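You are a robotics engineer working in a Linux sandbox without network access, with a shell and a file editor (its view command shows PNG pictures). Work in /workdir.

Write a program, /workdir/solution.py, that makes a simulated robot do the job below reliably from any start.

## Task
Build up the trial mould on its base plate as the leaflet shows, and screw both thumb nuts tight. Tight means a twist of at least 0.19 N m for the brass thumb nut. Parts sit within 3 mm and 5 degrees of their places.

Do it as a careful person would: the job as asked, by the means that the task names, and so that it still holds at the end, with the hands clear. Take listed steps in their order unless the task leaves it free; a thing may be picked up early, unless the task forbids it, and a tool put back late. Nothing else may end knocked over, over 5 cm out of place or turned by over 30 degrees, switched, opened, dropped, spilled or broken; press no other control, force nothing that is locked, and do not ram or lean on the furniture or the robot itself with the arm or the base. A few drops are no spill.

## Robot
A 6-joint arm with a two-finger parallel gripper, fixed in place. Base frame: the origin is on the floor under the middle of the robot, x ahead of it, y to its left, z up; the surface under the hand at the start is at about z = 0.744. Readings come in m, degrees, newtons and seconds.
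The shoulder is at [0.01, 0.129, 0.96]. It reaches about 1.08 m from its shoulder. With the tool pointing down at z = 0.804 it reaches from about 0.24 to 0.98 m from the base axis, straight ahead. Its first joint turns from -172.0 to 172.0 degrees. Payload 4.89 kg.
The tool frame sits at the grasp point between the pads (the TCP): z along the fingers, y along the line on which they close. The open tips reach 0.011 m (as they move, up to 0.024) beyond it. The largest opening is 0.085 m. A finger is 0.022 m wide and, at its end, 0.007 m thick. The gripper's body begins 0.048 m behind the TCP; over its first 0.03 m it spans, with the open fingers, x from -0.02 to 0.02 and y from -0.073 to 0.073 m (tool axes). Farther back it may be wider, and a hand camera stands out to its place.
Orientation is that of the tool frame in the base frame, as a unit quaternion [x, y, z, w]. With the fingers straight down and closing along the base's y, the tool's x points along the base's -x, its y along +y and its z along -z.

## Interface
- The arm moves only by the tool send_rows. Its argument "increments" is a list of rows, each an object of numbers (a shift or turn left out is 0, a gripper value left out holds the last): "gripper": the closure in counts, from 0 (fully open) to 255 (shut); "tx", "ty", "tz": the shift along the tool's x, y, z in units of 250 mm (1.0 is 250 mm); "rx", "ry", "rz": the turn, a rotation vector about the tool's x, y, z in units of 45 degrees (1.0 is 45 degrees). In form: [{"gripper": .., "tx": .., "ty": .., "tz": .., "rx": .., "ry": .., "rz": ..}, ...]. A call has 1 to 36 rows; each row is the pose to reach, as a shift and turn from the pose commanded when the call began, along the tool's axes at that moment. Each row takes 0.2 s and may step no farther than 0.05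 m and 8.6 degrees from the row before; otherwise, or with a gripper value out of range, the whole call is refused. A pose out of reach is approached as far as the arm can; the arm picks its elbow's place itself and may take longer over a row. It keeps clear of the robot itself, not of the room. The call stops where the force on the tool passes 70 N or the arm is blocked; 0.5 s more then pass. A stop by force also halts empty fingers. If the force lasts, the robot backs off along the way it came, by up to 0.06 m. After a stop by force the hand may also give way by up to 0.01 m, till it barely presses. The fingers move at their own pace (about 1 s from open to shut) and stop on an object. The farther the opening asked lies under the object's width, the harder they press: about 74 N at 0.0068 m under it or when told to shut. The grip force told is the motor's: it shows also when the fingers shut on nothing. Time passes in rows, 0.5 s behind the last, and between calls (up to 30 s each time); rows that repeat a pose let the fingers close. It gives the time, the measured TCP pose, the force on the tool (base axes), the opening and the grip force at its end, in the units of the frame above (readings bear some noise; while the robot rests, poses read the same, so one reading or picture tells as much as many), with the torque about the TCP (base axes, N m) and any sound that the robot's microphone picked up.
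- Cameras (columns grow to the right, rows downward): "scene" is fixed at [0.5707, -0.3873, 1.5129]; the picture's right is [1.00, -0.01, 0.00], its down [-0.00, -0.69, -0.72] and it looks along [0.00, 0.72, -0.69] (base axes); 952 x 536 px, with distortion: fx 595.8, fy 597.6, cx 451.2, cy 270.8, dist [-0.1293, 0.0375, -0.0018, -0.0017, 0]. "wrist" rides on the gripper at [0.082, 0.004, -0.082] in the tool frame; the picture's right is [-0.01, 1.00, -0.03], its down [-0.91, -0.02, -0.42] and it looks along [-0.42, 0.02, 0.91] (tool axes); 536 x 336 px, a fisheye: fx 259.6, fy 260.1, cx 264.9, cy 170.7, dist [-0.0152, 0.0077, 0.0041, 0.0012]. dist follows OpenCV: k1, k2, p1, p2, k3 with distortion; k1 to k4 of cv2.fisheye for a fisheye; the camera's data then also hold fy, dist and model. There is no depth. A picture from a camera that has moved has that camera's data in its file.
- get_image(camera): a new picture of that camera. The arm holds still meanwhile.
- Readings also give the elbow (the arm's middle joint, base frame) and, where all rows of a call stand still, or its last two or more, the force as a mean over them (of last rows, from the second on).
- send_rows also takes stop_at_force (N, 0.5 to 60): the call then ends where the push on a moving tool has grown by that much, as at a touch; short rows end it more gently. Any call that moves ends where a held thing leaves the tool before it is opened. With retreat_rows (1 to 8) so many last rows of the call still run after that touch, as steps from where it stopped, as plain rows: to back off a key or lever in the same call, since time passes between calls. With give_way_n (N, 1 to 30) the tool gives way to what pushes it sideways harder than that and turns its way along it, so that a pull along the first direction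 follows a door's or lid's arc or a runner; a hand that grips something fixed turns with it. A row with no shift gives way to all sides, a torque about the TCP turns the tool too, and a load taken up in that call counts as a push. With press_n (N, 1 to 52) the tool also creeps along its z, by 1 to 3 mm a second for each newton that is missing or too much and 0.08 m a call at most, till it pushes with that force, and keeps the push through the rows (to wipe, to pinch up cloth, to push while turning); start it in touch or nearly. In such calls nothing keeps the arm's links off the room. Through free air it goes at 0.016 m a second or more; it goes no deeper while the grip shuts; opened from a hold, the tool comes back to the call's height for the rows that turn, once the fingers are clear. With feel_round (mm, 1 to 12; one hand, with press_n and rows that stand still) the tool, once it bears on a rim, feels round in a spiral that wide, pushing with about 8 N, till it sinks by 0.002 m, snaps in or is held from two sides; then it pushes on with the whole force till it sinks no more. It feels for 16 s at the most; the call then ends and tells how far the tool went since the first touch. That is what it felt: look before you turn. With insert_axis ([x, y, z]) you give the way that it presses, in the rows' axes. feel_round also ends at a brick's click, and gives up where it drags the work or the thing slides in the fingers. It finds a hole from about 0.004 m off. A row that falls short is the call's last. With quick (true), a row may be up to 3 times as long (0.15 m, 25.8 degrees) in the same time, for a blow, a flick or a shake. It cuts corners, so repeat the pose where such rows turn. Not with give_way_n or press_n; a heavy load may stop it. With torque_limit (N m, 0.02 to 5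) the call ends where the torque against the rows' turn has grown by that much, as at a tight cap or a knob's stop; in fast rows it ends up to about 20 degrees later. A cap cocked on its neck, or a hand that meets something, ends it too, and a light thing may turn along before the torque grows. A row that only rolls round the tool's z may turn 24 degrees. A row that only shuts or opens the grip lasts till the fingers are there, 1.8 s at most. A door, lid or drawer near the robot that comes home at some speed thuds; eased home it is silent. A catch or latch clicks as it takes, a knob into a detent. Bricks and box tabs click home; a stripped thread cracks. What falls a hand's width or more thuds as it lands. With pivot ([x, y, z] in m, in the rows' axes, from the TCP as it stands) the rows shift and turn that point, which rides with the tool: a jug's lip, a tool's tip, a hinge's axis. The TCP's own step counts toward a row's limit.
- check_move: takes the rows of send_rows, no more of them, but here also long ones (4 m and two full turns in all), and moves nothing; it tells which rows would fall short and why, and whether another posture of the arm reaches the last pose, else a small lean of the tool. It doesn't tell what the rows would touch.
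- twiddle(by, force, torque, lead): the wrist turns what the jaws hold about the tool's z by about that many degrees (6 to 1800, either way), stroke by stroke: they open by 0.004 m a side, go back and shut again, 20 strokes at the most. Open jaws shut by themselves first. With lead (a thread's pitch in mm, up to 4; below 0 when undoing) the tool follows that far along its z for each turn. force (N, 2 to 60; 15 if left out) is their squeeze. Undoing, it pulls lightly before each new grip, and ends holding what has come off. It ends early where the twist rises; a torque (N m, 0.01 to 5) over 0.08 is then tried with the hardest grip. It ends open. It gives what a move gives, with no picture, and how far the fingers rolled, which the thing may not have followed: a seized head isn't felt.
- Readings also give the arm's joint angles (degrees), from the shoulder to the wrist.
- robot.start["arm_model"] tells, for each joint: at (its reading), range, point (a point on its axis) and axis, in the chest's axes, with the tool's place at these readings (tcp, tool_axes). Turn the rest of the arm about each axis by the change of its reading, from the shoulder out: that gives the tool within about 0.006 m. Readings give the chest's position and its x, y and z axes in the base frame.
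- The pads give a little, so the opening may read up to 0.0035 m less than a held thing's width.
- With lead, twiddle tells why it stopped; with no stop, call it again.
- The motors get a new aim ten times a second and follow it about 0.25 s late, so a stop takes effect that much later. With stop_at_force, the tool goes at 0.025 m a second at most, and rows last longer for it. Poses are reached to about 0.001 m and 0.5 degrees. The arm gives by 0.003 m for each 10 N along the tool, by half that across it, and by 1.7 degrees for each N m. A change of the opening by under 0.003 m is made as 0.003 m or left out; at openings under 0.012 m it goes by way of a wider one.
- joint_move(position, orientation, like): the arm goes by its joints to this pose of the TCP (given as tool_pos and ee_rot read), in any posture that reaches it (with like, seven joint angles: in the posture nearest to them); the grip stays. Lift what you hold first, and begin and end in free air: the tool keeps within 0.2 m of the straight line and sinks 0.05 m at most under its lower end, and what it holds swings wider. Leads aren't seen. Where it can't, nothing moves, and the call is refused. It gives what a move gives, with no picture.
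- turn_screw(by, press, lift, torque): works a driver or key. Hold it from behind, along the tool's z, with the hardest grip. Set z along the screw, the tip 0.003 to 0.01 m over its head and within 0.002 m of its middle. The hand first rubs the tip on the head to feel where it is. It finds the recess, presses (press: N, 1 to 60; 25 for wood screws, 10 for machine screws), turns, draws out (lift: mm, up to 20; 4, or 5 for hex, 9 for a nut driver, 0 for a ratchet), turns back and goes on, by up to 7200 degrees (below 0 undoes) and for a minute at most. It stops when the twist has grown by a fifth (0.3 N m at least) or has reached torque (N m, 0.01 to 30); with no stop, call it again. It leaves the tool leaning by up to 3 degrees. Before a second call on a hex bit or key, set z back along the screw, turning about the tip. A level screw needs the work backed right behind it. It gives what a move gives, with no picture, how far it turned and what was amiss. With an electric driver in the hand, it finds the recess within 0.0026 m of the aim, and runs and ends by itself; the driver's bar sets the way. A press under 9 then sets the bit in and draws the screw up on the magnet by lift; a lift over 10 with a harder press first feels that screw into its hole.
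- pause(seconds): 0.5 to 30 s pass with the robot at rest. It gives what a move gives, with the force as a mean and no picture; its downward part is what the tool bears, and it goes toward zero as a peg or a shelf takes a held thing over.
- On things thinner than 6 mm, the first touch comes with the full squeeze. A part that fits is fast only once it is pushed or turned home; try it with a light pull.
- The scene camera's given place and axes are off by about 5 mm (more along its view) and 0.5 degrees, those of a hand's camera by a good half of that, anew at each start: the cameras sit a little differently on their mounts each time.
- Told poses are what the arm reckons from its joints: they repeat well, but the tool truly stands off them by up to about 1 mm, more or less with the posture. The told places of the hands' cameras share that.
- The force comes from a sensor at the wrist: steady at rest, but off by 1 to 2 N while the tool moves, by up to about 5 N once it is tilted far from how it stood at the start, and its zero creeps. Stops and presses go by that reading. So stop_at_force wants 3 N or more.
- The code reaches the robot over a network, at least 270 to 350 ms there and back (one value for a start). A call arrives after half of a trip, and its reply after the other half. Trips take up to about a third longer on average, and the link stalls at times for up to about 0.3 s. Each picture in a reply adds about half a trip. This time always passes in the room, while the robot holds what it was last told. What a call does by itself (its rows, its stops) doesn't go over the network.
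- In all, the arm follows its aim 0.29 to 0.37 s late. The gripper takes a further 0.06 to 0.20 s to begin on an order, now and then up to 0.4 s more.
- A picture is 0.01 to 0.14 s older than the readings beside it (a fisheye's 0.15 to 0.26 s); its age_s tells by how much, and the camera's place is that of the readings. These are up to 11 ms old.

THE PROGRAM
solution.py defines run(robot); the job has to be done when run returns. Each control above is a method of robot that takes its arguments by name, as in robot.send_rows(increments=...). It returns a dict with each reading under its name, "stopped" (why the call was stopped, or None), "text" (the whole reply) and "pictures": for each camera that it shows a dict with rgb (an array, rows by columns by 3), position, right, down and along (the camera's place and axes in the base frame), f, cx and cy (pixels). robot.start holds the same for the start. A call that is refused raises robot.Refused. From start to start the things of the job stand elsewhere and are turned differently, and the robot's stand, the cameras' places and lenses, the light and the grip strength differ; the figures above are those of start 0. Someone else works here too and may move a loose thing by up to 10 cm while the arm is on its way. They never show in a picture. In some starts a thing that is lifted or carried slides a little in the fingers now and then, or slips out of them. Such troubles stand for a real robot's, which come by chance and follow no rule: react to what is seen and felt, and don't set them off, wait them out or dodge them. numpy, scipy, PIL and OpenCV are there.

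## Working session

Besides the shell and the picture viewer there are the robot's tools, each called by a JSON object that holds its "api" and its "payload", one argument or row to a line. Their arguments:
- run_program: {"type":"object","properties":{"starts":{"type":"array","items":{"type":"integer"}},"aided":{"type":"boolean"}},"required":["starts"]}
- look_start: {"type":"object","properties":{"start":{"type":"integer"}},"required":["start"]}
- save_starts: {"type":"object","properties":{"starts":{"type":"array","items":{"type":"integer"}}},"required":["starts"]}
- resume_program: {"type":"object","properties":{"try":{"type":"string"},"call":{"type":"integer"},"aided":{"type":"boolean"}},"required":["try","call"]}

Start 0 reads:
time_s: 0.0
tool_pos: [0.5211, 0.3224, 1.1289]
ee_rot: [0.0, 1.0, 0.0, 0.0]
ft_force: [0.0, 0.0, 0.0]
wrist_torque: [0.0, 0.0, 0.0]
width: 0.0851
finger_force: 0.2
joint angles: [21.2, 7.4, 0.0, 84.2, 91.6, 90.0, 21.2]
elbow: [0.1081, 0.0262, 1.381]
chest position: [0.0, 0.0, 0.9599]
chest axes: [[1.0, 0.0, 0.0], [0.0, 1.0, 0.0], [0.0, 0.0, 1.0]]
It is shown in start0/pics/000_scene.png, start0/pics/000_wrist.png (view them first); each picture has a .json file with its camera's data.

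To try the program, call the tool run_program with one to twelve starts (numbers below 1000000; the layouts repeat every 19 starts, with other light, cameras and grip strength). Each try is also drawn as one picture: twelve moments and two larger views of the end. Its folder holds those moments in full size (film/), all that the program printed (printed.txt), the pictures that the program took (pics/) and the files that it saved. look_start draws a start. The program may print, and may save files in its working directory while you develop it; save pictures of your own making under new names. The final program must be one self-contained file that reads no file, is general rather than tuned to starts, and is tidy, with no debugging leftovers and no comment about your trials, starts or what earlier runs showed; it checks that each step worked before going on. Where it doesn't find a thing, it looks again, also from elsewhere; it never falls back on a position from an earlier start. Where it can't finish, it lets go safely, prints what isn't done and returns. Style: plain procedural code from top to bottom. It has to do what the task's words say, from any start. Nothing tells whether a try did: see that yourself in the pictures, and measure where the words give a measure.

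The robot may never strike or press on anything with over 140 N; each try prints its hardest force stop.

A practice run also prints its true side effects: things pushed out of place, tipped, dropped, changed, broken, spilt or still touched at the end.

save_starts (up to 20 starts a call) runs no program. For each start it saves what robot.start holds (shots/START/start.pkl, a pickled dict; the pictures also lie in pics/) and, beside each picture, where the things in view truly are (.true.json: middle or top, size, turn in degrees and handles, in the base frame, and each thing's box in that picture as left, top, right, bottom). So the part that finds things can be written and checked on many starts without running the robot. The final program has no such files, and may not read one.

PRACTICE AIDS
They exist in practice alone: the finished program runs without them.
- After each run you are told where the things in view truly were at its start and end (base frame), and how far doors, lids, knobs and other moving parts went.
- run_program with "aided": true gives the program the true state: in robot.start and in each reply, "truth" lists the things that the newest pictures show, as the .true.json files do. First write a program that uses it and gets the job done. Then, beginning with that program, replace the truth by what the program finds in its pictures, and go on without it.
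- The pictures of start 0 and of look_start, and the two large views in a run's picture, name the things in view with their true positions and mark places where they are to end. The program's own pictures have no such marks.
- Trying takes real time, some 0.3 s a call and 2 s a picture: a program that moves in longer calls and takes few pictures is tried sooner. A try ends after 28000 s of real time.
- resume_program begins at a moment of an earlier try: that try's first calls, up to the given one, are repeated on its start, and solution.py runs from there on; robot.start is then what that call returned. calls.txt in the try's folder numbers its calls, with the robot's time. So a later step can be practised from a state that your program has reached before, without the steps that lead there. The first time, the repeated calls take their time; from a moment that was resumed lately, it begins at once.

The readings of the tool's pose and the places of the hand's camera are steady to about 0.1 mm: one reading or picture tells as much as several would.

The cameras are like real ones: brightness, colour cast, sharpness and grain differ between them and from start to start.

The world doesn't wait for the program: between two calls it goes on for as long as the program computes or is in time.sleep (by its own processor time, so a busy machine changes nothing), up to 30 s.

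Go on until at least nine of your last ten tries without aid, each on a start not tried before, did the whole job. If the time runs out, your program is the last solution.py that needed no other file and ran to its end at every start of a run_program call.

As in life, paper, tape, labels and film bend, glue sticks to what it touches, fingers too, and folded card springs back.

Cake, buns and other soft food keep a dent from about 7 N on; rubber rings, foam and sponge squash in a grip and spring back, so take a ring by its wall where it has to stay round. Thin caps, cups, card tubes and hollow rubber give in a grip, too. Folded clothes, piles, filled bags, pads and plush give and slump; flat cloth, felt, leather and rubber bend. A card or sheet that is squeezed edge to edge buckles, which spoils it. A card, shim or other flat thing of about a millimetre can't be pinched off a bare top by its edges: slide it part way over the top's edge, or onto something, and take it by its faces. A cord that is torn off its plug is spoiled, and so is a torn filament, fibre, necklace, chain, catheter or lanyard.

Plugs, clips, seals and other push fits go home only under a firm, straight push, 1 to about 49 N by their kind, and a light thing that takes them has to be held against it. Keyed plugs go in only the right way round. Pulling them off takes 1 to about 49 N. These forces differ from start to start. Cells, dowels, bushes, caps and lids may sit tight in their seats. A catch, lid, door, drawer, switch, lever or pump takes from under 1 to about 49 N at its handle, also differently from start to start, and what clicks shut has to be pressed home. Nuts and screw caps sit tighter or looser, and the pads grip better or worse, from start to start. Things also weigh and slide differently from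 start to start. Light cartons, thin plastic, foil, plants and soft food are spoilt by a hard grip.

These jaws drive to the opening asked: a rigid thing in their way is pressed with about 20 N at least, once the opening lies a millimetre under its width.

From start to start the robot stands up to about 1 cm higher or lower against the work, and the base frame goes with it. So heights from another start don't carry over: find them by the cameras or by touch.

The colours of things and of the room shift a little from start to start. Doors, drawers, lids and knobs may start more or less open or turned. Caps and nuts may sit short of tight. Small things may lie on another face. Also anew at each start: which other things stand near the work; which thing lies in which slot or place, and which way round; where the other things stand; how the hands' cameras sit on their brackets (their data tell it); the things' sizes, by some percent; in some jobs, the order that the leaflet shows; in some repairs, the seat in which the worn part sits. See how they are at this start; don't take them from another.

```bash
cd /workdir && ls -laR . | head -50 && cat start0/pics/*.json; nproc; python3 -c "import cv2, numpy, scipy; print(cv2.__version__, numpy.__version__, scipy.__version__)"
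```

```text
.:
total 16
drwxr-xr-x  4 agent agent 4096 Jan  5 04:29 .
drwxr-xr-x 22 root  root  4096 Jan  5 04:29 ..
drwxr-xr-x  2 agent agent 4096 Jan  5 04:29 pics
drwxr-xr-x  3 agent agent 4096 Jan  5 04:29 start0

./pics:
total 8
drwxr-xr-x 2 agent agent 4096 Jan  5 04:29 .
drwxr-xr-x 4 agent agent 4096 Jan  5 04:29 ..

./start0:
total 12
drwxr-xr-x 3 agent agent 4096 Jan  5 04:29 .
drwxr-xr-x 4 agent agent 4096 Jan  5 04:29 ..
drwxr-xr-x 2 agent agent 4096 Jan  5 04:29 pics

./start0/pics:
total 988
drwxr-xr-x 2 agent agent   4096 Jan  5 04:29 .
drwxr-xr-x 3 agent agent   4096 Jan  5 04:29 ..
-rw-r--r-- 1 agent agent    274 Jan  1  1970 000_scene.json
-rw-r--r-- 1 agent agent 673632 Jan  1  1970 000_scene.png
-rw-r--r-- 1 agent agent    271 Jan  1  1970 000_wrist.json
-rw-r--r-- 1 agent agent 318498 Jan  1  1970 000_wrist.png
{"position": [0.5707, -0.3873, 1.5129], "right": [1.0, -0.0054, 0.0], "down": [-0.0037, -0.694, -0.7199], "along": [0.0039, 0.7199, -0.694], "f": 595.8, "cx": 451.2, "cy": 270.8, "fy": 597.6, "dist": [-0.1293, 0.0375, -0.0018, -0.0017, 0], "model": "radial", "age_s": 0.095}{"position": [0.4389, 0.3269, 1.2102], "right": [0.012, 0.9995, 0.0299], "down": [0.9063, -0.0235, 0.422], "along": [0.4225, 0.022, -0.9061], "f": 259.6, "cx": 264.9, "cy": 170.7, "fy": 260.1, "dist": [-0.0152, 0.0077, 0.0041, 0.0012], "model": "fisheye", "age_s": 0.167}2
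4.12.0 2.3.5 1.16.1
```

View /workdir/start0/pics/000_scene.png

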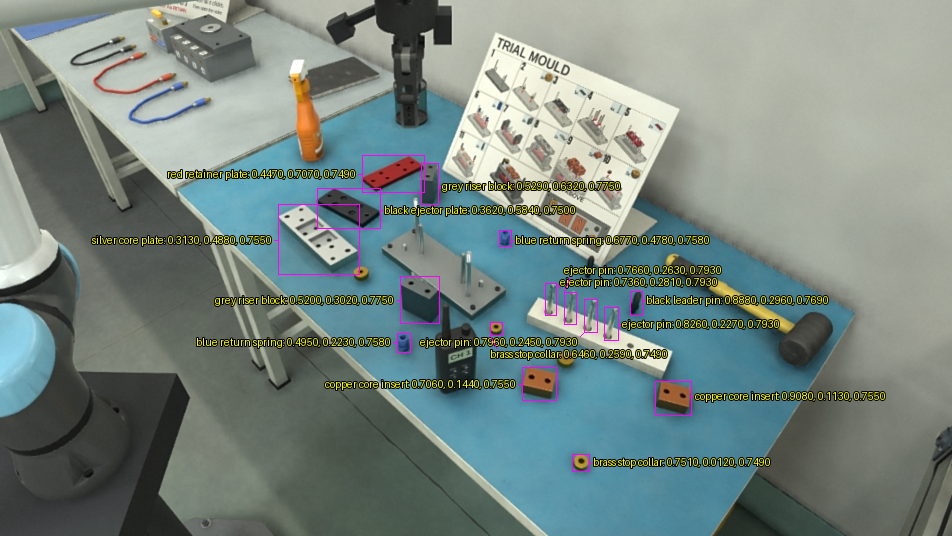

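View /workdir/start0/pics/000_wrist.png

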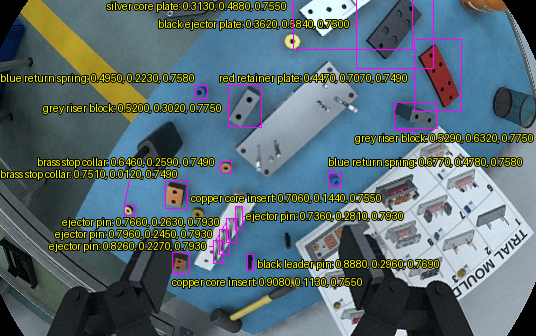

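{"api": "save_starts", "payload": {
  "starts": [0,1,2,3,4,5,6,7,8,9,10,11,12,13,14,15,16,17,18]
}}

```text
shots/0: start.pkl, pics/000_scene.true.json, pics/000_wrist.true.json
shots/1: start.pkl, pics/000_scene.true.json, pics/000_wrist.true.json
shots/2: start.pkl, pics/000_scene.true.json, pics/000_wrist.true.json
shots/3: start.pkl, pics/000_scene.true.json, pics/000_wrist.true.json
shots/4: start.pkl, pics/000_scene.true.json, pics/000_wrist.true.json
shots/5: start.pkl, pics/000_scene.true.json, pics/000_wrist.true.json
shots/6: start.pkl, pics/000_scene.true.json, pics/000_wrist.true.json
shots/7: start.pkl, pics/000_scene.true.json, pics/000_wrist.true.json
shots/8: start.pkl, pics/000_scene.true.json, pics/000_wrist.true.json
shots/9: start.pkl, pics/000_scene.true.json, pics/000_wrist.true.json
shots/10: start.pkl, pics/000_scene.true.json, pics/000_wrist.true.json
shots/11: start.pkl, pics/000_scene.true.json, pics/000_wrist.true.json
shots/12: start.pkl, pics/000_scene.true.json, pics/000_wrist.true.json
shots/13: start.pkl, pics/000_scene.true.json, pics/000_wrist.true.json
shots/14: start.pkl, pics/000_scene.true.json, pics/000_wrist.true.json
shots/15: start.pkl, pics/000_scene.true.json, pics/000_wrist.true.json
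shots/16: start.pkl, pics/000_scene.true.json, pics/000_wrist.true.json
shots/17: start.pkl, pics/000_scene.true.json, pics/000_wrist.true.json
shots/18: start.pkl, pics/000_scene.true.json, pics/000_wrist.true.json
```

```bash
cd /workdir && ls -R shots | head -30; ls pics | head; cat shots/0/*scene*.true.json
```

```text
shots:
0
1
10
11
12
13
14
15
16
17
18
2
3
4
5
6
7
8
9

shots/0:
pics
start.pkl

shots/0/pics:
000_scene.json
000_scene.png
000_scene.true.json
000_wrist.jsoncat: 'shots/0/*scene*.true.json': No such file or directory
```

```bash
cd /workdir && ls pics | head; cat shots/0/pics/000_scene.true.json; echo; cat shots/0/pics/000_wrist.true.json; python3 -c "
import pickle
s=pickle.load(open('shots/0/start.pkl','rb'))
for k,v in s.items():
    if k!='pictures': print(k,v)
print({k:{a:(b if a!='rgb' else b.shape) for a,b in v.items()} for k,v in s['pictures'].items()})
"
```

```text
{"time_s": 0.0, "things": [{"name": "black ejector plate", "centre": [0.362, 0.584, 0.75], "size": [0.13, 0.052, 0.012], "yaw": -37.0, "tilt": 0, "foot_top_z": [0.744, 0.757], "box": [317, 188, 380, 228]}, {"name": "red retainer plate", "centre": [0.447, 0.707, 0.749], "size": [0.13, 0.052, 0.01], "yaw": 40.0, "tilt": 0, "foot_top_z": [0.744, 0.755], "box": [362, 155, 424, 192]}, {"name": "silver core plate", "centre": [0.313, 0.488, 0.755], "size": [0.19, 0.06, 0.021], "yaw": 132.0, "tilt": 0, "foot_top_z": [0.744, 0.765], "box": [278, 204, 359, 274]}, {"name": "ejector pin", "centre": [0.736, 0.281, 0.793], "size": [0.013, 0.013, 0.075], "yaw": 93.0, "tilt": 0, "foot_top_z": [0.756, 0.831], "box": [545, 283, 556, 315]}, {"name": "ejector pin", "centre": [0.766, 0.263, 0.793], "size": [0.013, 0.013, 0.075], "yaw": 162.0, "tilt": 0, "foot_top_z": [0.756, 0.831], "box": [564, 292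, 576, 324]}, {"name": "ejector pin", "centre": [0.796, 0.245, 0.793], "size": [0.013, 0.013, 0.075], "yaw": 74.0, "tilt": 0, "foot_top_z": [0.756, 0.831], "box": [584, 299, 597, 332]}, {"name": "ejector pin", "centre": [0.826, 0.227, 0.793], "size": [0.013, 0.013, 0.075], "yaw": 97.0, "tilt": 0, "foot_top_z": [0.756, 0.831], "box": [604, 307, 618, 340]}, {"name": "brass stop collar", "centre": [0.751, 0.012, 0.749], "size": [0.021, 0.02, 0.01], "yaw": 4.0, "tilt": 0, "foot_top_z": [0.744, 0.755], "box": [572, 454, 589, 471]}, {"name": "blue return spring", "centre": [0.677, 0.478, 0.758], "size": [0.019, 0.018, 0.027], "yaw": 135.0, "tilt": 0, "foot_top_z": [0.744, 0.771], "box": [499, 230, 511, 246]}, {"name": "grey riser block", "centre": [0.529, 0.632, 0.775], "size": [0.025, 0.06, 0.061], "yaw": 171.0, "tilt": 0, "foot_top_z": [0.744, 0.805], "box": [421, 163, 438, 204]}, {"name": "copper core insert", "centre": [0.908, 0.113, 0.755], "size": [0.035, 0.045, 0.022], "yaw": -110.0, "tilt": 0, "foot_top_z": [0.744, 0.766], "box": [655, 381, 691, 415]}, {"name": "black leader pin", "centre": [0.888, 0.296, 0.769], "size": [0.015, 0.015, 0.05], "yaw": 161.0, "tilt": 0, "foot_top_z": [0.744, 0.794], "box": [630, 291, 642, 315]}, {"name": "brass stop collar", "centre": [0.646, 0.259, 0.749], "size": [0.021, 0.02, 0.01], "yaw": -18.0, "tilt": 0, "foot_top_z": [0.744, 0.755], "box": [490, 322, 502, 335]}, {"name": "blue return spring", "centre": [0.495, 0.223, 0.758], "size": [0.019, 0.018, 0.027], "yaw": -99.0, "tilt": 0, "foot_top_z": [0.744, 0.771], "box": [397, 333, 410, 352]}, {"name": "grey riser block", "centre": [0.52, 0.302, 0.775], "size": [0.025, 0.06, 0.061], "yaw": 56.0, "tilt": 0, "foot_top_z": [0.744, 0.805], "box": [400, 276, 439, 323]}, {"name": "copper core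 insert", "centre": [0.706, 0.144, 0.755], "size": [0.035, 0.045, 0.022], "yaw": 73.0, "tilt": 0, "foot_top_z": [0.744, 0.766], "box": [522, 367, 556, 400]}]}
{"time_s": 0.0, "things": [{"name": "black ejector plate", "centre": [0.362, 0.584, 0.75], "size": [0.13, 0.052, 0.012], "yaw": -37.0, "tilt": 0, "foot_top_z": [0.744, 0.757], "box": [356, -15, 433, 68]}, {"name": "red retainer plate", "centre": [0.447, 0.707, 0.749], "size": [0.13, 0.052, 0.01], "yaw": 40.0, "tilt": 0, "foot_top_z": [0.744, 0.755], "box": [414, 39, 461, 111]}, {"name": "silver core plate", "centre": [0.313, 0.488, 0.755], "size": [0.19, 0.06, 0.021], "yaw": 132.0, "tilt": 0, "foot_top_z": [0.744, 0.765], "box": [293, -54, 412, 49]}, {"name": "ejector pin", "centre": [0.736, 0.281, 0.793], "size": [0.013, 0.013, 0.075], "yaw": 93.0, "tilt": 0, "foot_top_z": [0.756, 0.831], "box": [235, 206, 242, 230]}, {"name": "ejector pin", "centre": [0.766, 0.263, 0.793], "size": [0.013, 0.013, 0.075], "yaw": 162.0, "tilt": 0, "foot_top_z": [0.756, 0.831], "box": [226, 218, 236, 242]}, {"name": "ejector pin", "centre": [0.796, 0.245, 0.793], "size": [0.013, 0.013, 0.075], "yaw": 74.0, "tilt": 0, "foot_top_z": [0.756, 0.831], "box": [219, 229, 229, 254]}, {"name": "ejector pin", "centre": [0.826, 0.227, 0.793], "size": [0.013, 0.013, 0.075], "yaw": 97.0, "tilt": 0, "foot_top_z": [0.756, 0.831], "box": [213, 240, 223, 263]}, {"name": "brass stop collar", "centre": [0.751, 0.012, 0.749], "size": [0.021, 0.02, 0.01], "yaw": 4.0, "tilt": 0, "foot_top_z": [0.744, 0.755], "box": [124, 204, 134, 215]}, {"name": "blue return spring", "centre": [0.677, 0.478, 0.758], "size": [0.019, 0.018, 0.027], "yaw": 135.0, "tilt": 0, "foot_top_z": [0.744, 0.771], "box": [328, 173, 341, 187]}, {"name": "grey riser block", "centre": [0.529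, 0.632, 0.775], "size": [0.025, 0.06, 0.061], "yaw": 171.0, "tilt": 0, "foot_top_z": [0.744, 0.805], "box": [394, 102, 437, 128]}, {"name": "copper core insert", "centre": [0.908, 0.113, 0.755], "size": [0.035, 0.045, 0.022], "yaw": -110.0, "tilt": 0, "foot_top_z": [0.744, 0.766], "box": [172, 252, 189, 272]}, {"name": "black leader pin", "centre": [0.888, 0.296, 0.769], "size": [0.015, 0.015, 0.05], "yaw": 161.0, "tilt": 0, "foot_top_z": [0.744, 0.794], "box": [247, 254, 253, 271]}, {"name": "brass stop collar", "centre": [0.646, 0.259, 0.749], "size": [0.021, 0.02, 0.01], "yaw": -18.0, "tilt": 0, "foot_top_z": [0.744, 0.755], "box": [221, 161, 231, 173]}, {"name": "blue return spring", "centre": [0.495, 0.223, 0.758], "size": [0.019, 0.018, 0.027], "yaw": -99.0, "tilt": 0, "foot_top_z": [0.744, 0.771], "box": [195, 85, 207, 98]}, {"name": "grey riser block", "centre": [0.52, 0.302, 0.775], "size": [0.025, 0.06, 0.061], "yaw": 56.0, "tilt": 0, "foot_top_z": [0.744, 0.805], "box": [228, 85, 261, 127]}, {"name": "copper core insert", "centre": [0.706, 0.144, 0.755], "size": [0.035, 0.045, 0.022], "yaw": 73.0, "tilt": 0, "foot_top_z": [0.744, 0.766], "box": [165, 181, 187, 208]}]}stopped None
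text time_s: 0.0
tool_pos: [0.5211, 0.3224, 1.1289]
ee_rot: [0.0, 1.0, 0.0, 0.0]
ft_force: [0.0, 0.0, 0.0]
wrist_torque: [0.0, 0.0, 0.0]
width: 0.0851
finger_force: 0.2
joint angles: [21.2, 7.4, 0.0, 84.2, 91.6, 90.0, 21.2]
elbow: [0.1081, 0.0262, 1.381]
chest position: [0.0, 0.0, 0.9599]
chest axes: [[1.0, 0.0, 0.0], [0.0, 1.0, 0.0], [0.0, 0.0, 1.0]]
time_s 0.0
tool_pos [0.5211, 0.3224, 1.1289]
ee_rot [0.0, 1.0, 0.0, 0.0]
ft_force [0.0, 0.0, 0.0]
wrist_torque [0.0, 0.0, 0.0]
width 0.0851
finger_force 0.2
joint angles [21.2, 7.4, 0.0, 84.2, 91.6, 90.0, 21.2]
elbow [0.1081, 0.0262, 1.381]
chest position [0.0, 0.0, 0.9599]
chest axes [[1.0, 0.0, 0.0], [0.0, 1.0, 0.0], [0.0, 0.0, 1.0]]
arm_model {'at': [21.17, 7.37, 0.0, 84.18, 91.58, 90.02, 21.22], 'range': [[-170.0, 170.0], [-95.0, 112.0], [0.0, 0.0], [2.0, 164.0], [-66.0, 273.0], [-170.0, 170.0], [-175.0, 175.0]], 'point': [[0.06, 0.0, 0.0], [0.0102, 0.1287, 0.0], [0.0102, 0.1287, 0.0], [0.1083, 0.0262, 0.4215], [0.4737, 0.1678, 0.4108], [0.4279, 0.2862, 0.4108], [0.5212, 0.3223, 0.3109]], 'axis': [[0.0, 0.0, 1.0], [-0.3612, 0.9325, 0.0], [0.0, 0.0, 0.0], [-0.3612, 0.9325, 0.0], [0.3612, -0.9325, 0.0], [-0.9325, -0.3612, -0.0004], [0.0005, -0.0002, -1.0]], 'slides': [False, False, False, False, False, False, False], 'tcp': [0.5212, 0.3223, 0.1688], 'tool_axes': [[-1.0, 0.0008, -0.0005], [0.0008, 1.0, -0.0002], [0.0005, -0.0002, -1.0]]}
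{'scene': {'position': array([ 0.5707, -0.3873,  1.5129]), 'right': array([ 1.    , -0.0054,  0.    ]), 'down': array([-0.0037, -0.694 , -0.7199]), 'along': array([ 0.0039,  0.7199, -0.694 ]), 'f': 595.8, 'cx': 451.2, 'cy': 270.8, 'fy': 597.6, 'dist': array([-0.1293,  0.0375, -0.0018, -0.0017,  0.    ]), 'model': 'radial', 'age_s': 0.095, 'rgb': (536, 952, 3)}, 'wrist': {'position': array([0.4389, 0.3269, 1.2102]), 'right': array([0.012 , 0.9995, 0.0299]), 'down': array([ 0.9063, -0.0235,  0.422 ]), 'along': array([ 0.4225,  0.022 , -0.9061]), 'f': 259.6, 'cx': 264.9, 'cy': 170.7, 'fy': 260.1, 'dist': array([-0.0152,  0.0077,  0.0041,  0.0012]), 'model': 'fisheye', 'age_s': 0.167, 'rgb': (336, 536, 3)}}
```

```bash
cd /workdir && mkdir -p v && python3 -c "
import cv2
im=cv2.imread('shots/0/pics/000_scene.png')
c=im[20:280,430:700]
cv2.imwrite('v/a.png',cv2.resize(c,None,fx=5,fy=5,interpolation=cv2.INTER_CUBIC))
c=im[140:490,260:720]
cv2.imwrite('v/b.png',cv2.resize(c,None,fx=3.3,fy=3.3,interpolation=cv2.INTER_CUBIC))
"
```

```text
(no output)
```

View /workdir/v/a.png

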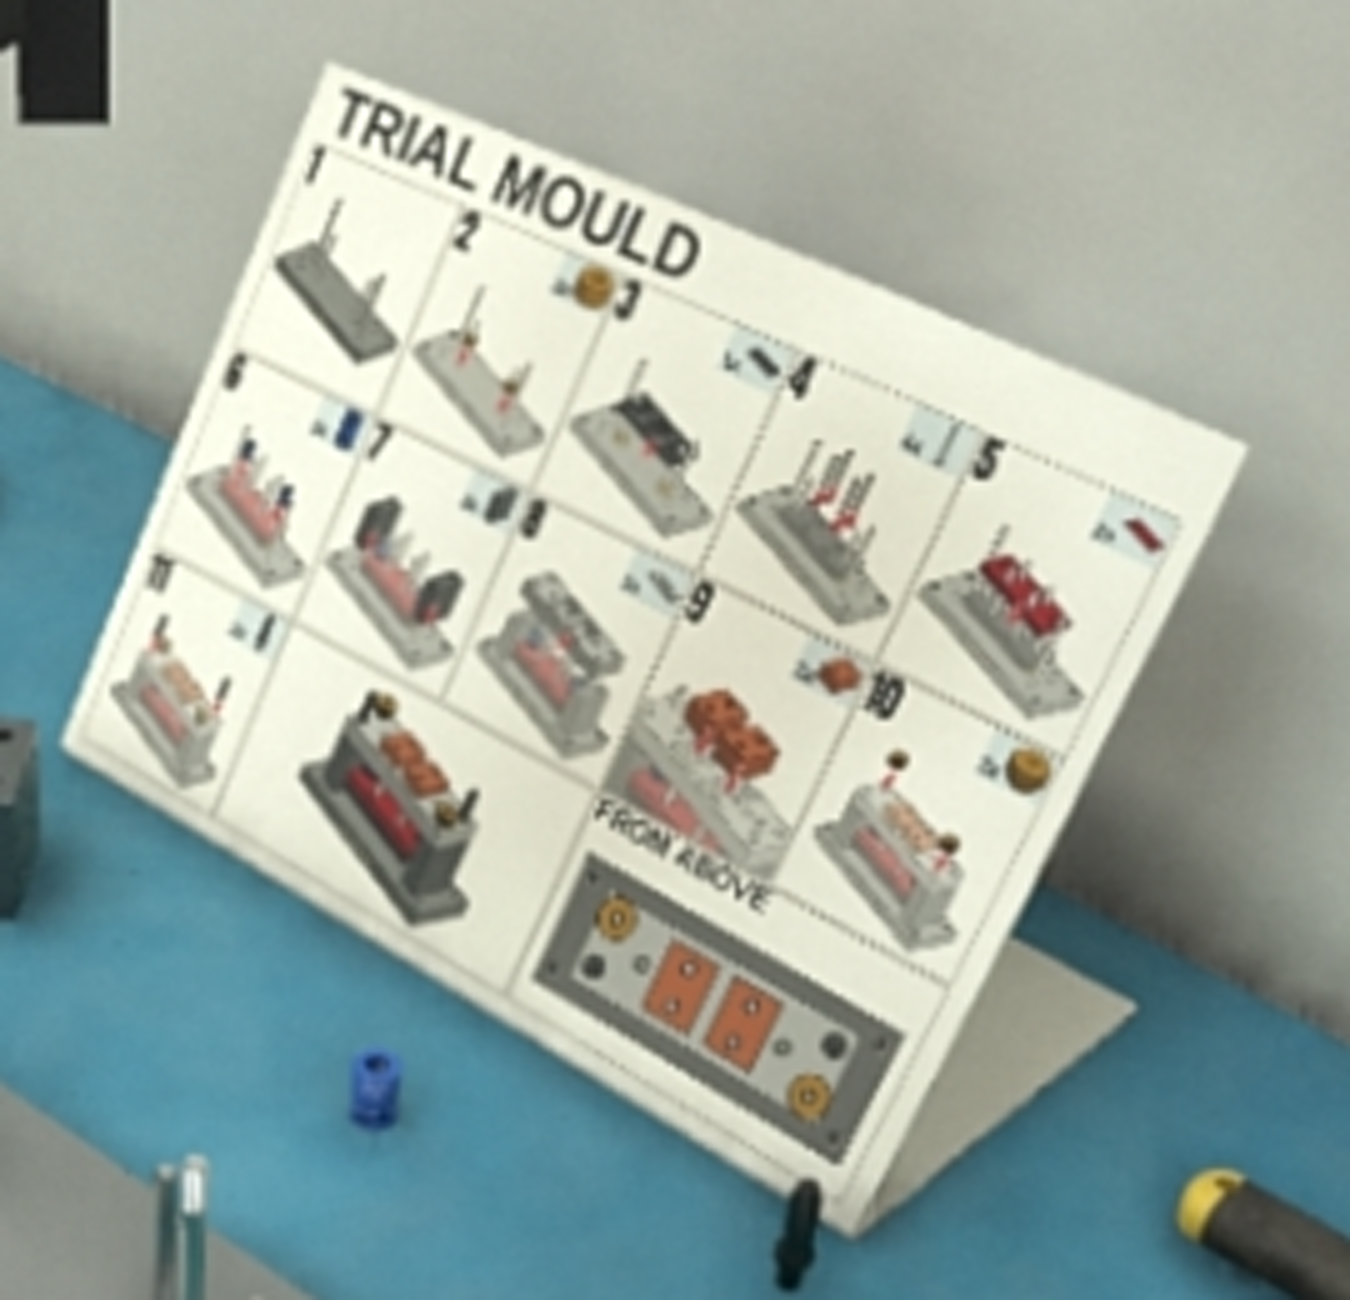

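View /workdir/v/b.png

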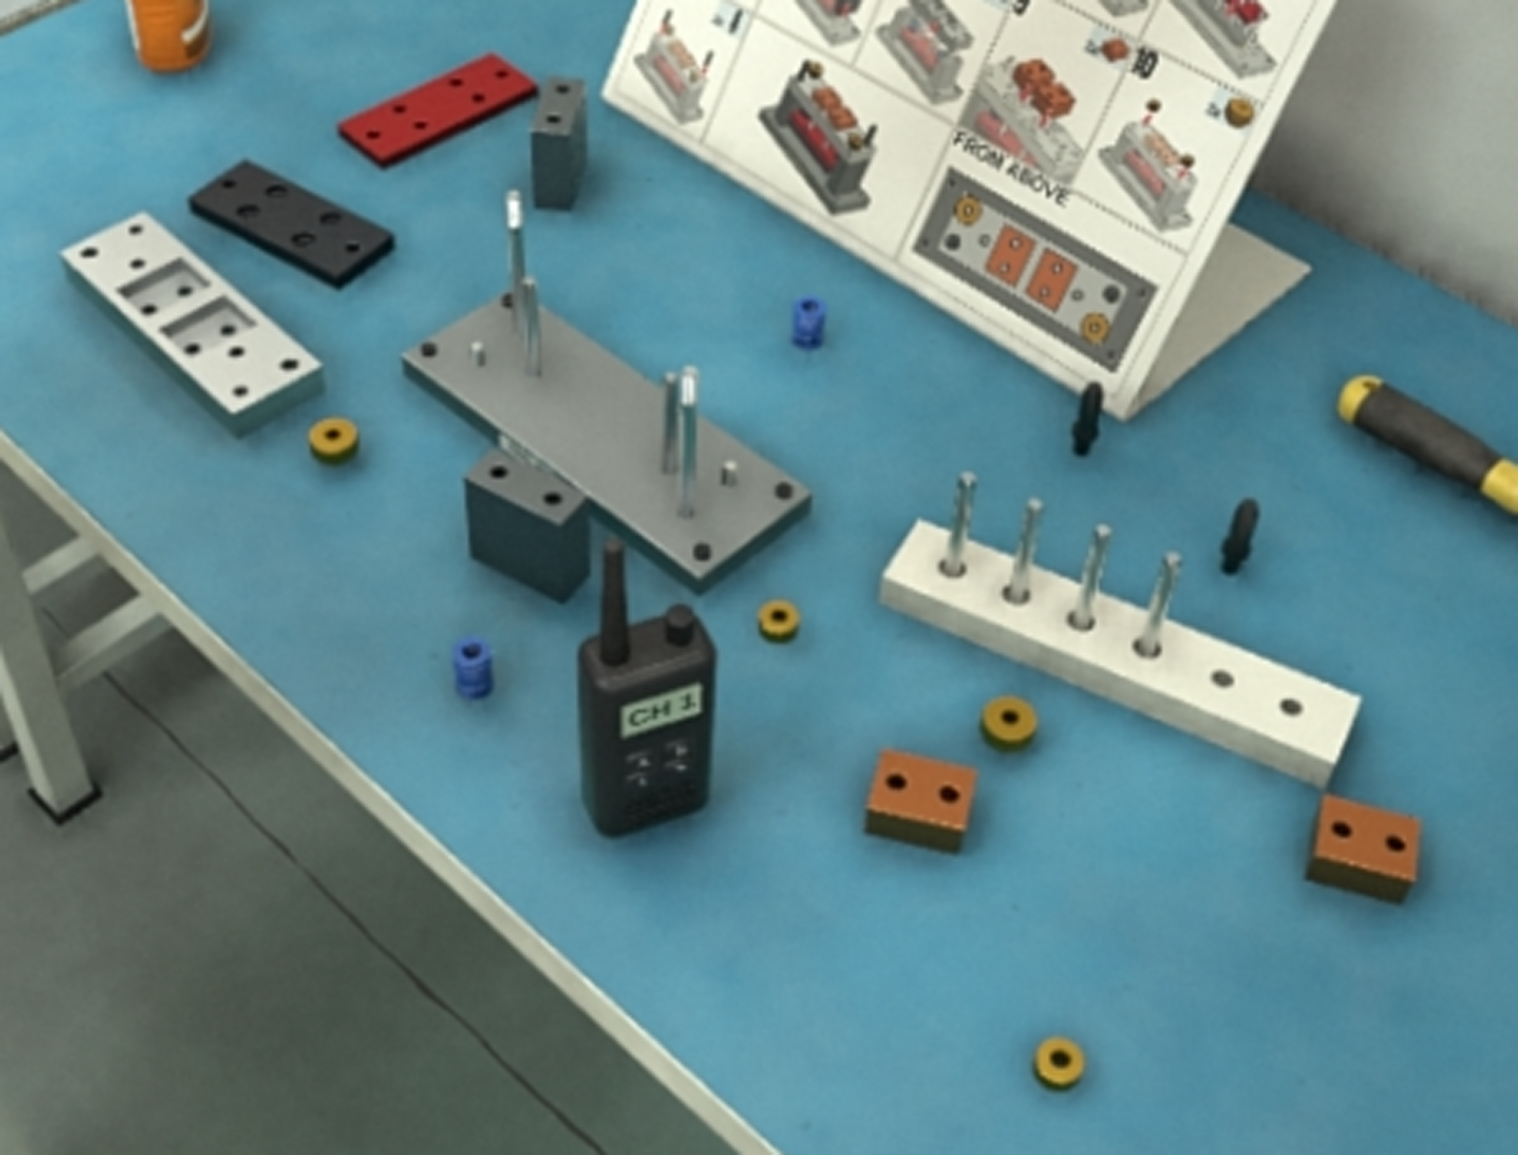

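```bash
cd /workdir && python3 -c "
import cv2,numpy as np
for k,r in enumerate([range(1,7),range(7,13),range(13,19)]):
    ims=[cv2.imread(f'shots/{i}/pics/000_scene.png') for i in r]
    print([i.shape for i in ims])
    ims=[cv2.resize(i,(952,536)) for i in ims]
    cv2.imwrite(f'v/m{k}.png',np.vstack([np.hstack(ims[j:j+2]) for j in (0,2,4)]))
"
python3 -c "
import json,pickle
for i in range(19):
    s=pickle.load(open(f'shots/{i}/start.pkl','rb'))
    print(i,s['tool_pos'],s['ee_rot'],s['joint angles'],s['chest position'],s['pictures']['scene']['position'],s['pictures']['scene']['along'],s['pictures']['wrist']['position']-s['tool_pos'],s['pictures']['wrist']['along'],s['pictures']['wrist']['f'])
for i in range(19):
    t=json.load(open(f'shots/{i}/pics/000_scene.true.json'))['things']
    d={}
    for x in t: d.setdefault(x['name'],[]).append(x)
    print(i,' | '.join(f\"{k.split()[-2][:4]} {k.split()[-1][:3]} {len(v)} {[round(a*1000) for a in v[0]['size']]} {[x['tilt'] for x in v if x['tilt']] or ''}\" for k,v in sorted(d.items())), t[0]['foot_top_z'])
"
```

```text
[(536, 952, 3), (536, 952, 3), (536, 952, 3), (536, 952, 3), (536, 952, 3), (536, 952, 3)]
[(536, 952, 3), (536, 952, 3), (536, 952, 3), (536, 952, 3), (536, 952, 3), (536, 952, 3)]
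[(536, 952, 3), (536, 952, 3), (536, 952, 3), (536, 952, 3), (536, 952, 3), (536, 952, 3)]
0 [0.5211, 0.3224, 1.1289] [0.0, 1.0, 0.0, 0.0] [21.2, 7.4, 0.0, 84.2, 91.6, 90.0, 21.2] [0.0, 0.0, 0.9599] [ 0.5707 -0.3873  1.5129] [ 0.0039  0.7199 -0.694 ] [-0.0822  0.0045  0.0813] [ 0.4225  0.022  -0.9061] 259.6
1 [0.5572, 0.2132, 1.1026] [-0.001, 1.0, -0.001, 0.0] [8.9, 4.6, 0.0, 91.1, 95.7, 90.1, 8.8] [-0.0001, 0.0, 0.96] [0.4059 0.3545 1.8331] [ 0.0993  0.0892 -0.9911] [-0.0815 -0.0058  0.0816] [ 0.369   0.0408 -0.9285] 263.6
2 [0.5552, -0.0892, 1.0604] [0.0, 1.0, 0.0, 0.0] [-25.7, 0.2, 0.0, 101.9, 102.2, 90.0, -25.7] [-0.0002, 0.0, 0.96] [-0.3329  0.5634  1.5054] [ 0.7378 -0.1623 -0.6551] [-0.082  -0.002   0.0846] [ 0.3835 -0.032  -0.923 ] 263.6
3 [0.5428, -0.1536, 1.1013] [-0.001, 1.0, 0.001, -0.001] [-33.0, -0.1, 0.0, 96.2, 96.0, 90.0, -33.1] [0.0001, -0.0001, 0.9599] [0.3045 0.4108 1.9472] [ 0.2347 -0.0095 -0.972 ] [-0.079   0.006   0.0838] [ 0.4432  0.0198 -0.8962] 272.5
4 [0.239, 0.4874, 1.0486] [0.0, 1.0, 0.001, 0.001] [54.9, 2.8, 0.0, 101.1, 104.0, 90.0, 54.9] [-0.0001, -0.0, 0.9598] [0.3346 0.222  1.848 ] [ 0.2416  0.253  -0.9368] [-0.0784  0.0002  0.0848] [ 0.5062 -0.0304 -0.8619] 264.1
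5 [0.3599, 0.2902, 1.0841] [0.0, 1.0, 0.0, 0.0] [25.3, -12.8, 0.0, 109.8, 97.1, 90.0, 25.3] [0.0002, -0.0001, 0.9599] [ 0.7355 -0.4279  1.9096] [-0.1877  0.5808 -0.7921] [-0.0821  0.0036  0.0799] [ 0.4345 -0.0025 -0.9007] 244.5
6 [0.4018, 0.1656, 1.1308] [0.0, 1.0, 0.0, 0.0] [5.2, -18.7, 0.0, 107.2, 88.5, 90.0, 5.2] [-0.0001, 0.0001, 0.96] [0.4252 0.2133 1.8741] [ 0.0861  0.0649 -0.9942] [-0.0786  0.005   0.0866] [ 0.435   0.0653 -0.8981] 262.1
7 [0.5059, 0.1151, 1.1354] [0.0, 1.0, 0.0, 0.0] [-2.5, -6.9, 0.0, 97.6, 90.6, 90.0, -2.5] [0.0001, -0.0, 0.9597] [0.4654 0.3531 1.8726] [ 0.2069  0.09   -0.9742] [-0.0826 -0.0005  0.0819] [ 0.4615  0.027  -0.8867] 256.1
8 [0.5472, 0.1209, 1.0899] [0.0, 1.0, 0.0, 0.0] [-1.5, -0.6, 0.0, 98.4, 97.8, 90.0, -1.6] [0.0, 0.0001, 0.9599] [0.5846 0.2356 1.8379] [-0.0036  0.2299 -0.9732] [-0.0826  0.0056  0.0799] [ 0.4455  0.0557 -0.8936] 272.6
9 [0.6445, -0.046, 1.0779] [0.0, 1.0, 0.0, -0.001] [-17.7, 11.3, 0.0, 87.0, 98.2, 90.0, -17.7] [-0.0002, -0.0001, 0.96] [0.1879 0.1442 2.187 ] [ 0.3029  0.2337 -0.9239] [-0.0835  0.0047  0.0845] [ 0.4644  0.0464 -0.8844] 248.5
10 [0.5734, -0.0784, 1.1179] [0.0, 1.0, 0.0, 0.0] [-23.6, 1.4, 0.0, 92.2, 93.6, 90.0, -23.7] [-0.0, 0.0, 0.96] [0.3881 0.2961 1.9377] [ 0.1061  0.1476 -0.9833] [-0.0807  0.0019  0.0798] [ 0.3922  0.0164 -0.9198] 260.7
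11 [0.3252, 0.3107, 1.0818] [0.0, 1.0, 0.0, 0.0] [30.3, -14.0, 0.0, 111.1, 97.1, 90.0, 30.3] [-0.0001, 0.0001, 0.9601] [0.1941 0.593  1.7939] [ 0.3173 -0.0237 -0.948 ] [-0.086   0.0027  0.0866] [ 0.4155 -0.0667 -0.9072] 264.0
12 [0.4425, 0.1996, 1.0576] [0.0, 1.0, -0.001, 0.0] [9.5, -10.0, 0.0, 111.6, 101.6, 90.1, 9.5] [0.0001, 0.0001, 0.96] [0.3225 0.4346 1.9068] [ 0.2031  0.1217 -0.9716] [-0.0788  0.0057  0.0857] [ 0.4329  0.0105 -0.9013] 256.7
13 [0.3617, 0.3729, 1.1125] [0.0, 1.0, 0.001, 0.001] [34.8, -4.2, 0.0, 98.5, 94.5, 90.0, 34.8] [0.0001, 0.0001, 0.9599] [0.4032 0.3274 1.8057] [ 0.214   0.0228 -0.9766] [-0.0849  0.0024  0.0828] [ 0.4927  0.0396 -0.8693] 258.9
14 [0.4937, 0.3755, 1.0967] [0.0, 1.0, 0.0, 0.0] [27.4, 9.2, 0.0, 86.9, 96.1, 90.0, 27.4] [-0.0001, 0.0002, 0.96] [0.5   0.186 1.791] [-0.0222  0.3137 -0.9493] [-0.0852  0.0044  0.0827] [ 0.4306 -0.0283 -0.9021] 260.2
15 [0.5603, -0.0109, 1.0285] [0.0, 1.0, 0.0, 0.0] [-16.8, 1.0, 0.0, 106.0, 107.0, 90.0, -16.8] [-0.0001, -0.0002, 0.96] [0.2307 0.326  1.84  ] [ 0.2914  0.0951 -0.9519] [-0.0848 -0.0042  0.0861] [ 0.3919  0.0633 -0.9178] 265.4
16 [0.4173, 0.24, 1.077] [0.003, 1.0, 0.003, 0.0] [15.6, -10.7, 0.0, 109.4, 98.7, 89.8, 16.0] [-0.0001, -0.0, 0.96] [0.3366 0.3523 1.8487] [ 0.1672  0.0817 -0.9825] [-0.0829  0.0032  0.0864] [ 0.4212 -0.0493 -0.9056] 242.4
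17 [0.4469, 0.293, 1.0921] [-0.001, 1.0, -0.001, 0.0] [21.1, -3.0, 0.0, 100.4, 97.4, 90.1, 21.0] [-0.0002, 0.0, 0.9599] [0.5171 0.2959 1.8214] [ 0.0846  0.1527 -0.9847] [-0.0785 -0.0056  0.0843] [ 0.4542 -0.0544 -0.8892] 250.4
18 [0.5915, 0.1585, 1.0912] [0.0, 1.0, 0.0, 0.0] [2.6, 6.6, 0.0, 90.5, 97.2, 90.0, 2.6] [0.0002, 0.0001, 0.9598] [0.2459 0.3632 1.8091] [ 0.234   0.1338 -0.963 ] [-0.0789  0.0003  0.0817] [ 0.4779  0.0175 -0.8782] 256.8
0 ejec pla 1 [130, 52, 12]  | lead pin 1 [15, 15, 50]  | retu spr 2 [19, 18, 27]  | stop col 2 [21, 20, 10]  | core ins 2 [35, 45, 22]  | ejec pin 4 [13, 13, 75]  | rise blo 2 [25, 60, 61]  | reta pla 1 [130, 52, 10]  | core pla 1 [190, 60, 21]  [0.744, 0.757]
1 ejec pla 1 [127, 50, 12]  | lead pin 1 [15, 15, 48]  | retu spr 2 [18, 17, 26]  | stop col 2 [20, 19, 10]  | core ins 2 [34, 44, 21]  | ejec pin 4 [13, 13, 73]  | rise blo 2 [24, 58, 59]  | reta pla 1 [127, 50, 10]  | core pla 1 [185, 58, 20]  [0.732, 0.744]
2 ejec pla 1 [124, 49, 12]  | lead pin 1 [15, 15, 47]  | retu spr 2 [18, 17, 26]  | stop col 2 [20, 19, 10]  | core ins 2 [34, 43, 21]  | ejec pin 4 [13, 13, 72]  | rise blo 2 [24, 57, 58]  | reta pla 1 [124, 49, 10]  | core pla 1 [181, 57, 20]  [0.749, 0.761]
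3 ejec pla 1 [136, 54, 13]  | lead pin 1 [16, 16, 52]  | retu spr 2 [19, 19, 28]  | stop col 2 [22, 21, 11]  | core ins 2 [37, 48, 23]  | ejec pin 4 [14, 14, 79]  | rise blo 2 [26, 63, 64]  | reta pla 1 [136, 54, 11]  | core pla 1 [199, 63, 22]  [0.745, 0.758]
4 ejec pla 1 [127, 50, 12]  | lead pin 1 [15, 15, 48]  | retu spr 2 [18, 17, 26]  | stop col 2 [20, 19, 10]  | core ins 2 [34, 44, 21]  | ejec pin 4 [13, 13, 74]  | rise blo 2 [24, 59, 60]  | reta pla 1 [127, 50, 10]  | core pla 1 [186, 59, 20]  [0.75, 0.762]
5 ejec pla 1 [136, 54, 13]  | lead pin 1 [16, 16, 52]  | retu spr 2 [19, 19, 28]  | stop col 2 [22, 21, 11]  | core ins 2 [37, 48, 23]  | ejec pin 4 [14, 14, 79]  | rise blo 2 [26, 63, 64]  | reta pla 1 [136, 54, 11]  | core pla 1 [199, 63, 22]  [0.734, 0.747]
6 ejec pla 1 [125, 49, 12]  | lead pin 1 [15, 15, 47]  | retu spr 2 [18, 17, 26]  | stop col 2 [20, 19, 10]  | core ins 2 [34, 44, 21]  | ejec pin 4 [13, 13, 72]  | rise blo 2 [24, 57, 58]  | reta pla 1 [125, 49, 10]  | core pla 1 [182, 57, 20]  [0.743, 0.755]
7 ejec pla 1 [117, 47, 11]  | lead pin 1 [14, 14, 45]  | retu spr 2 [17, 16, 24]  | stop col 2 [19, 18, 9]  | core ins 2 [32, 41, 20]  | ejec pin 4 [12, 12, 68]  | rise blo 2 [22, 54, 55]  | reta pla 1 [117, 47, 9]  | core pla 1 [171, 54, 19]  [0.749, 0.76]
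8 ejec pla 1 [117, 46, 11]  | lead pin 1 [14, 14, 44]  | retu spr 2 [17, 16, 24]  | stop col 2 [19, 18, 9]  | core ins 2 [31, 41, 19]  | ejec pin 4 [12, 12, 67]  | rise blo 2 [22, 54, 55]  | reta pla 1 [117, 46, 9]  | core pla 1 [170, 54, 19]  [0.732, 0.743]
9 ejec pla 1 [128, 51, 12]  | lead pin 1 [15, 15, 49]  | retu spr 2 [18, 17, 26]  | stop col 2 [20, 19, 10]  | core ins 2 [35, 45, 21]  | ejec pin 4 [13, 13, 74]  | rise blo 2 [24, 59, 60]  | reta pla 1 [128, 51, 10]  | core pla 1 [187, 59, 20]  [0.737, 0.749]
10 ejec pla 1 [134, 53, 13]  | lead pin 1 [16, 16, 51]  | retu spr 2 [19, 18, 28]  | stop col 2 [21, 20, 11]  | core ins 2 [36, 47, 22]  | ejec pin 4 [14, 14, 77]  | rise blo 2 [25, 62, 63]  | reta pla 1 [134, 53, 11]  | core pla 1 [195, 62, 21]  [0.75, 0.762]
11 ejec pla 1 [135, 54, 13]  | lead pin 1 [16, 16, 52]  | retu spr 2 [19, 18, 28]  | stop col 2 [21, 20, 11]  | core ins 2 [37, 47, 23]  | ejec pin 4 [14, 14, 78]  | rise blo 2 [26, 62, 63]  | reta pla 1 [135, 54, 11]  | core pla 1 [198, 62, 21]  [0.745, 0.758]
12 ejec pla 1 [120, 48, 11]  | lead pin 1 [14, 14, 46]  | retu spr 2 [17, 16, 25]  | stop col 2 [19, 18, 10]  | core ins 2 [32, 42, 20]  | ejec pin 4 [12, 12, 69]  | rise blo 2 [23, 55, 56]  | reta pla 1 [120, 48, 10]  | core pla 1 [175, 55, 19]  [0.741, 0.752]
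13 ejec pla 1 [118, 47, 11]  | lead pin 1 [14, 14, 45]  | retu spr 2 [17, 16, 24]  | stop col 2 [19, 18, 9]  | core ins 2 [32, 41, 20]  | ejec pin 4 [12, 12, 68]  | rise blo 2 [23, 54, 55]  | reta pla 1 [118, 47, 9]  | core pla 1 [173, 54, 19]  [0.738, 0.75]
14 ejec pla 1 [132, 52, 13]  | lead pin 1 [16, 16, 50]  | retu spr 2 [19, 18, 27]  | stop col 2 [21, 20, 10]  | core ins 2 [36, 46, 22]  | ejec pin 4 [14, 14, 76]  | rise blo 2 [25, 61, 62]  | reta pla 1 [132, 52, 10]  | core pla 1 [192, 61, 21]  [0.741, 0.753]
15 ejec pla 1 [119, 47, 11]  | lead pin 1 [14, 14, 46]  | retu spr 2 [17, 16, 25]  | stop col 2 [19, 18, 9]  | core ins 2 [32, 42, 20]  | ejec pin 4 [12, 12, 69]  | rise blo 2 [23, 55, 56]  | reta pla 1 [119, 47, 9]  | core pla 1 [174, 55, 19]  [0.736, 0.747]
16 ejec pla 1 [127, 50, 12]  | lead pin 1 [15, 15, 48]  | retu spr 2 [18, 17, 26]  | stop col 2 [20, 19, 10]  | core ins 2 [34, 44, 21]  | ejec pin 4 [13, 13, 73]  | rise blo 2 [24, 58, 59]  | reta pla 1 [127, 50, 10]  | core pla 1 [185, 58, 20]  [0.749, 0.761]
17 ejec pla 1 [122, 48, 12]  | lead pin 1 [15, 15, 46]  | retu spr 2 [17, 17, 25]  | stop col 2 [19, 18, 10]  | core ins 2 [33, 43, 20]  | ejec pin 4 [13, 13, 71]  | rise blo 2 [23, 56, 57]  | reta pla 1 [122, 48, 10]  | core pla 1 [178, 56, 19]  [0.734, 0.746]
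18 ejec pla 1 [125, 49, 12]  | lead pin 1 [15, 15, 47]  | retu spr 2 [18, 17, 26]  | stop col 2 [20, 19, 10]  | core ins 2 [34, 44, 21]  | ejec pin 4 [13, 13, 72]  | rise blo 2 [24, 57, 58]  | reta pla 1 [125, 49, 10]  | core pla 1 [182, 57, 20]  [0.74, 0.752]
```

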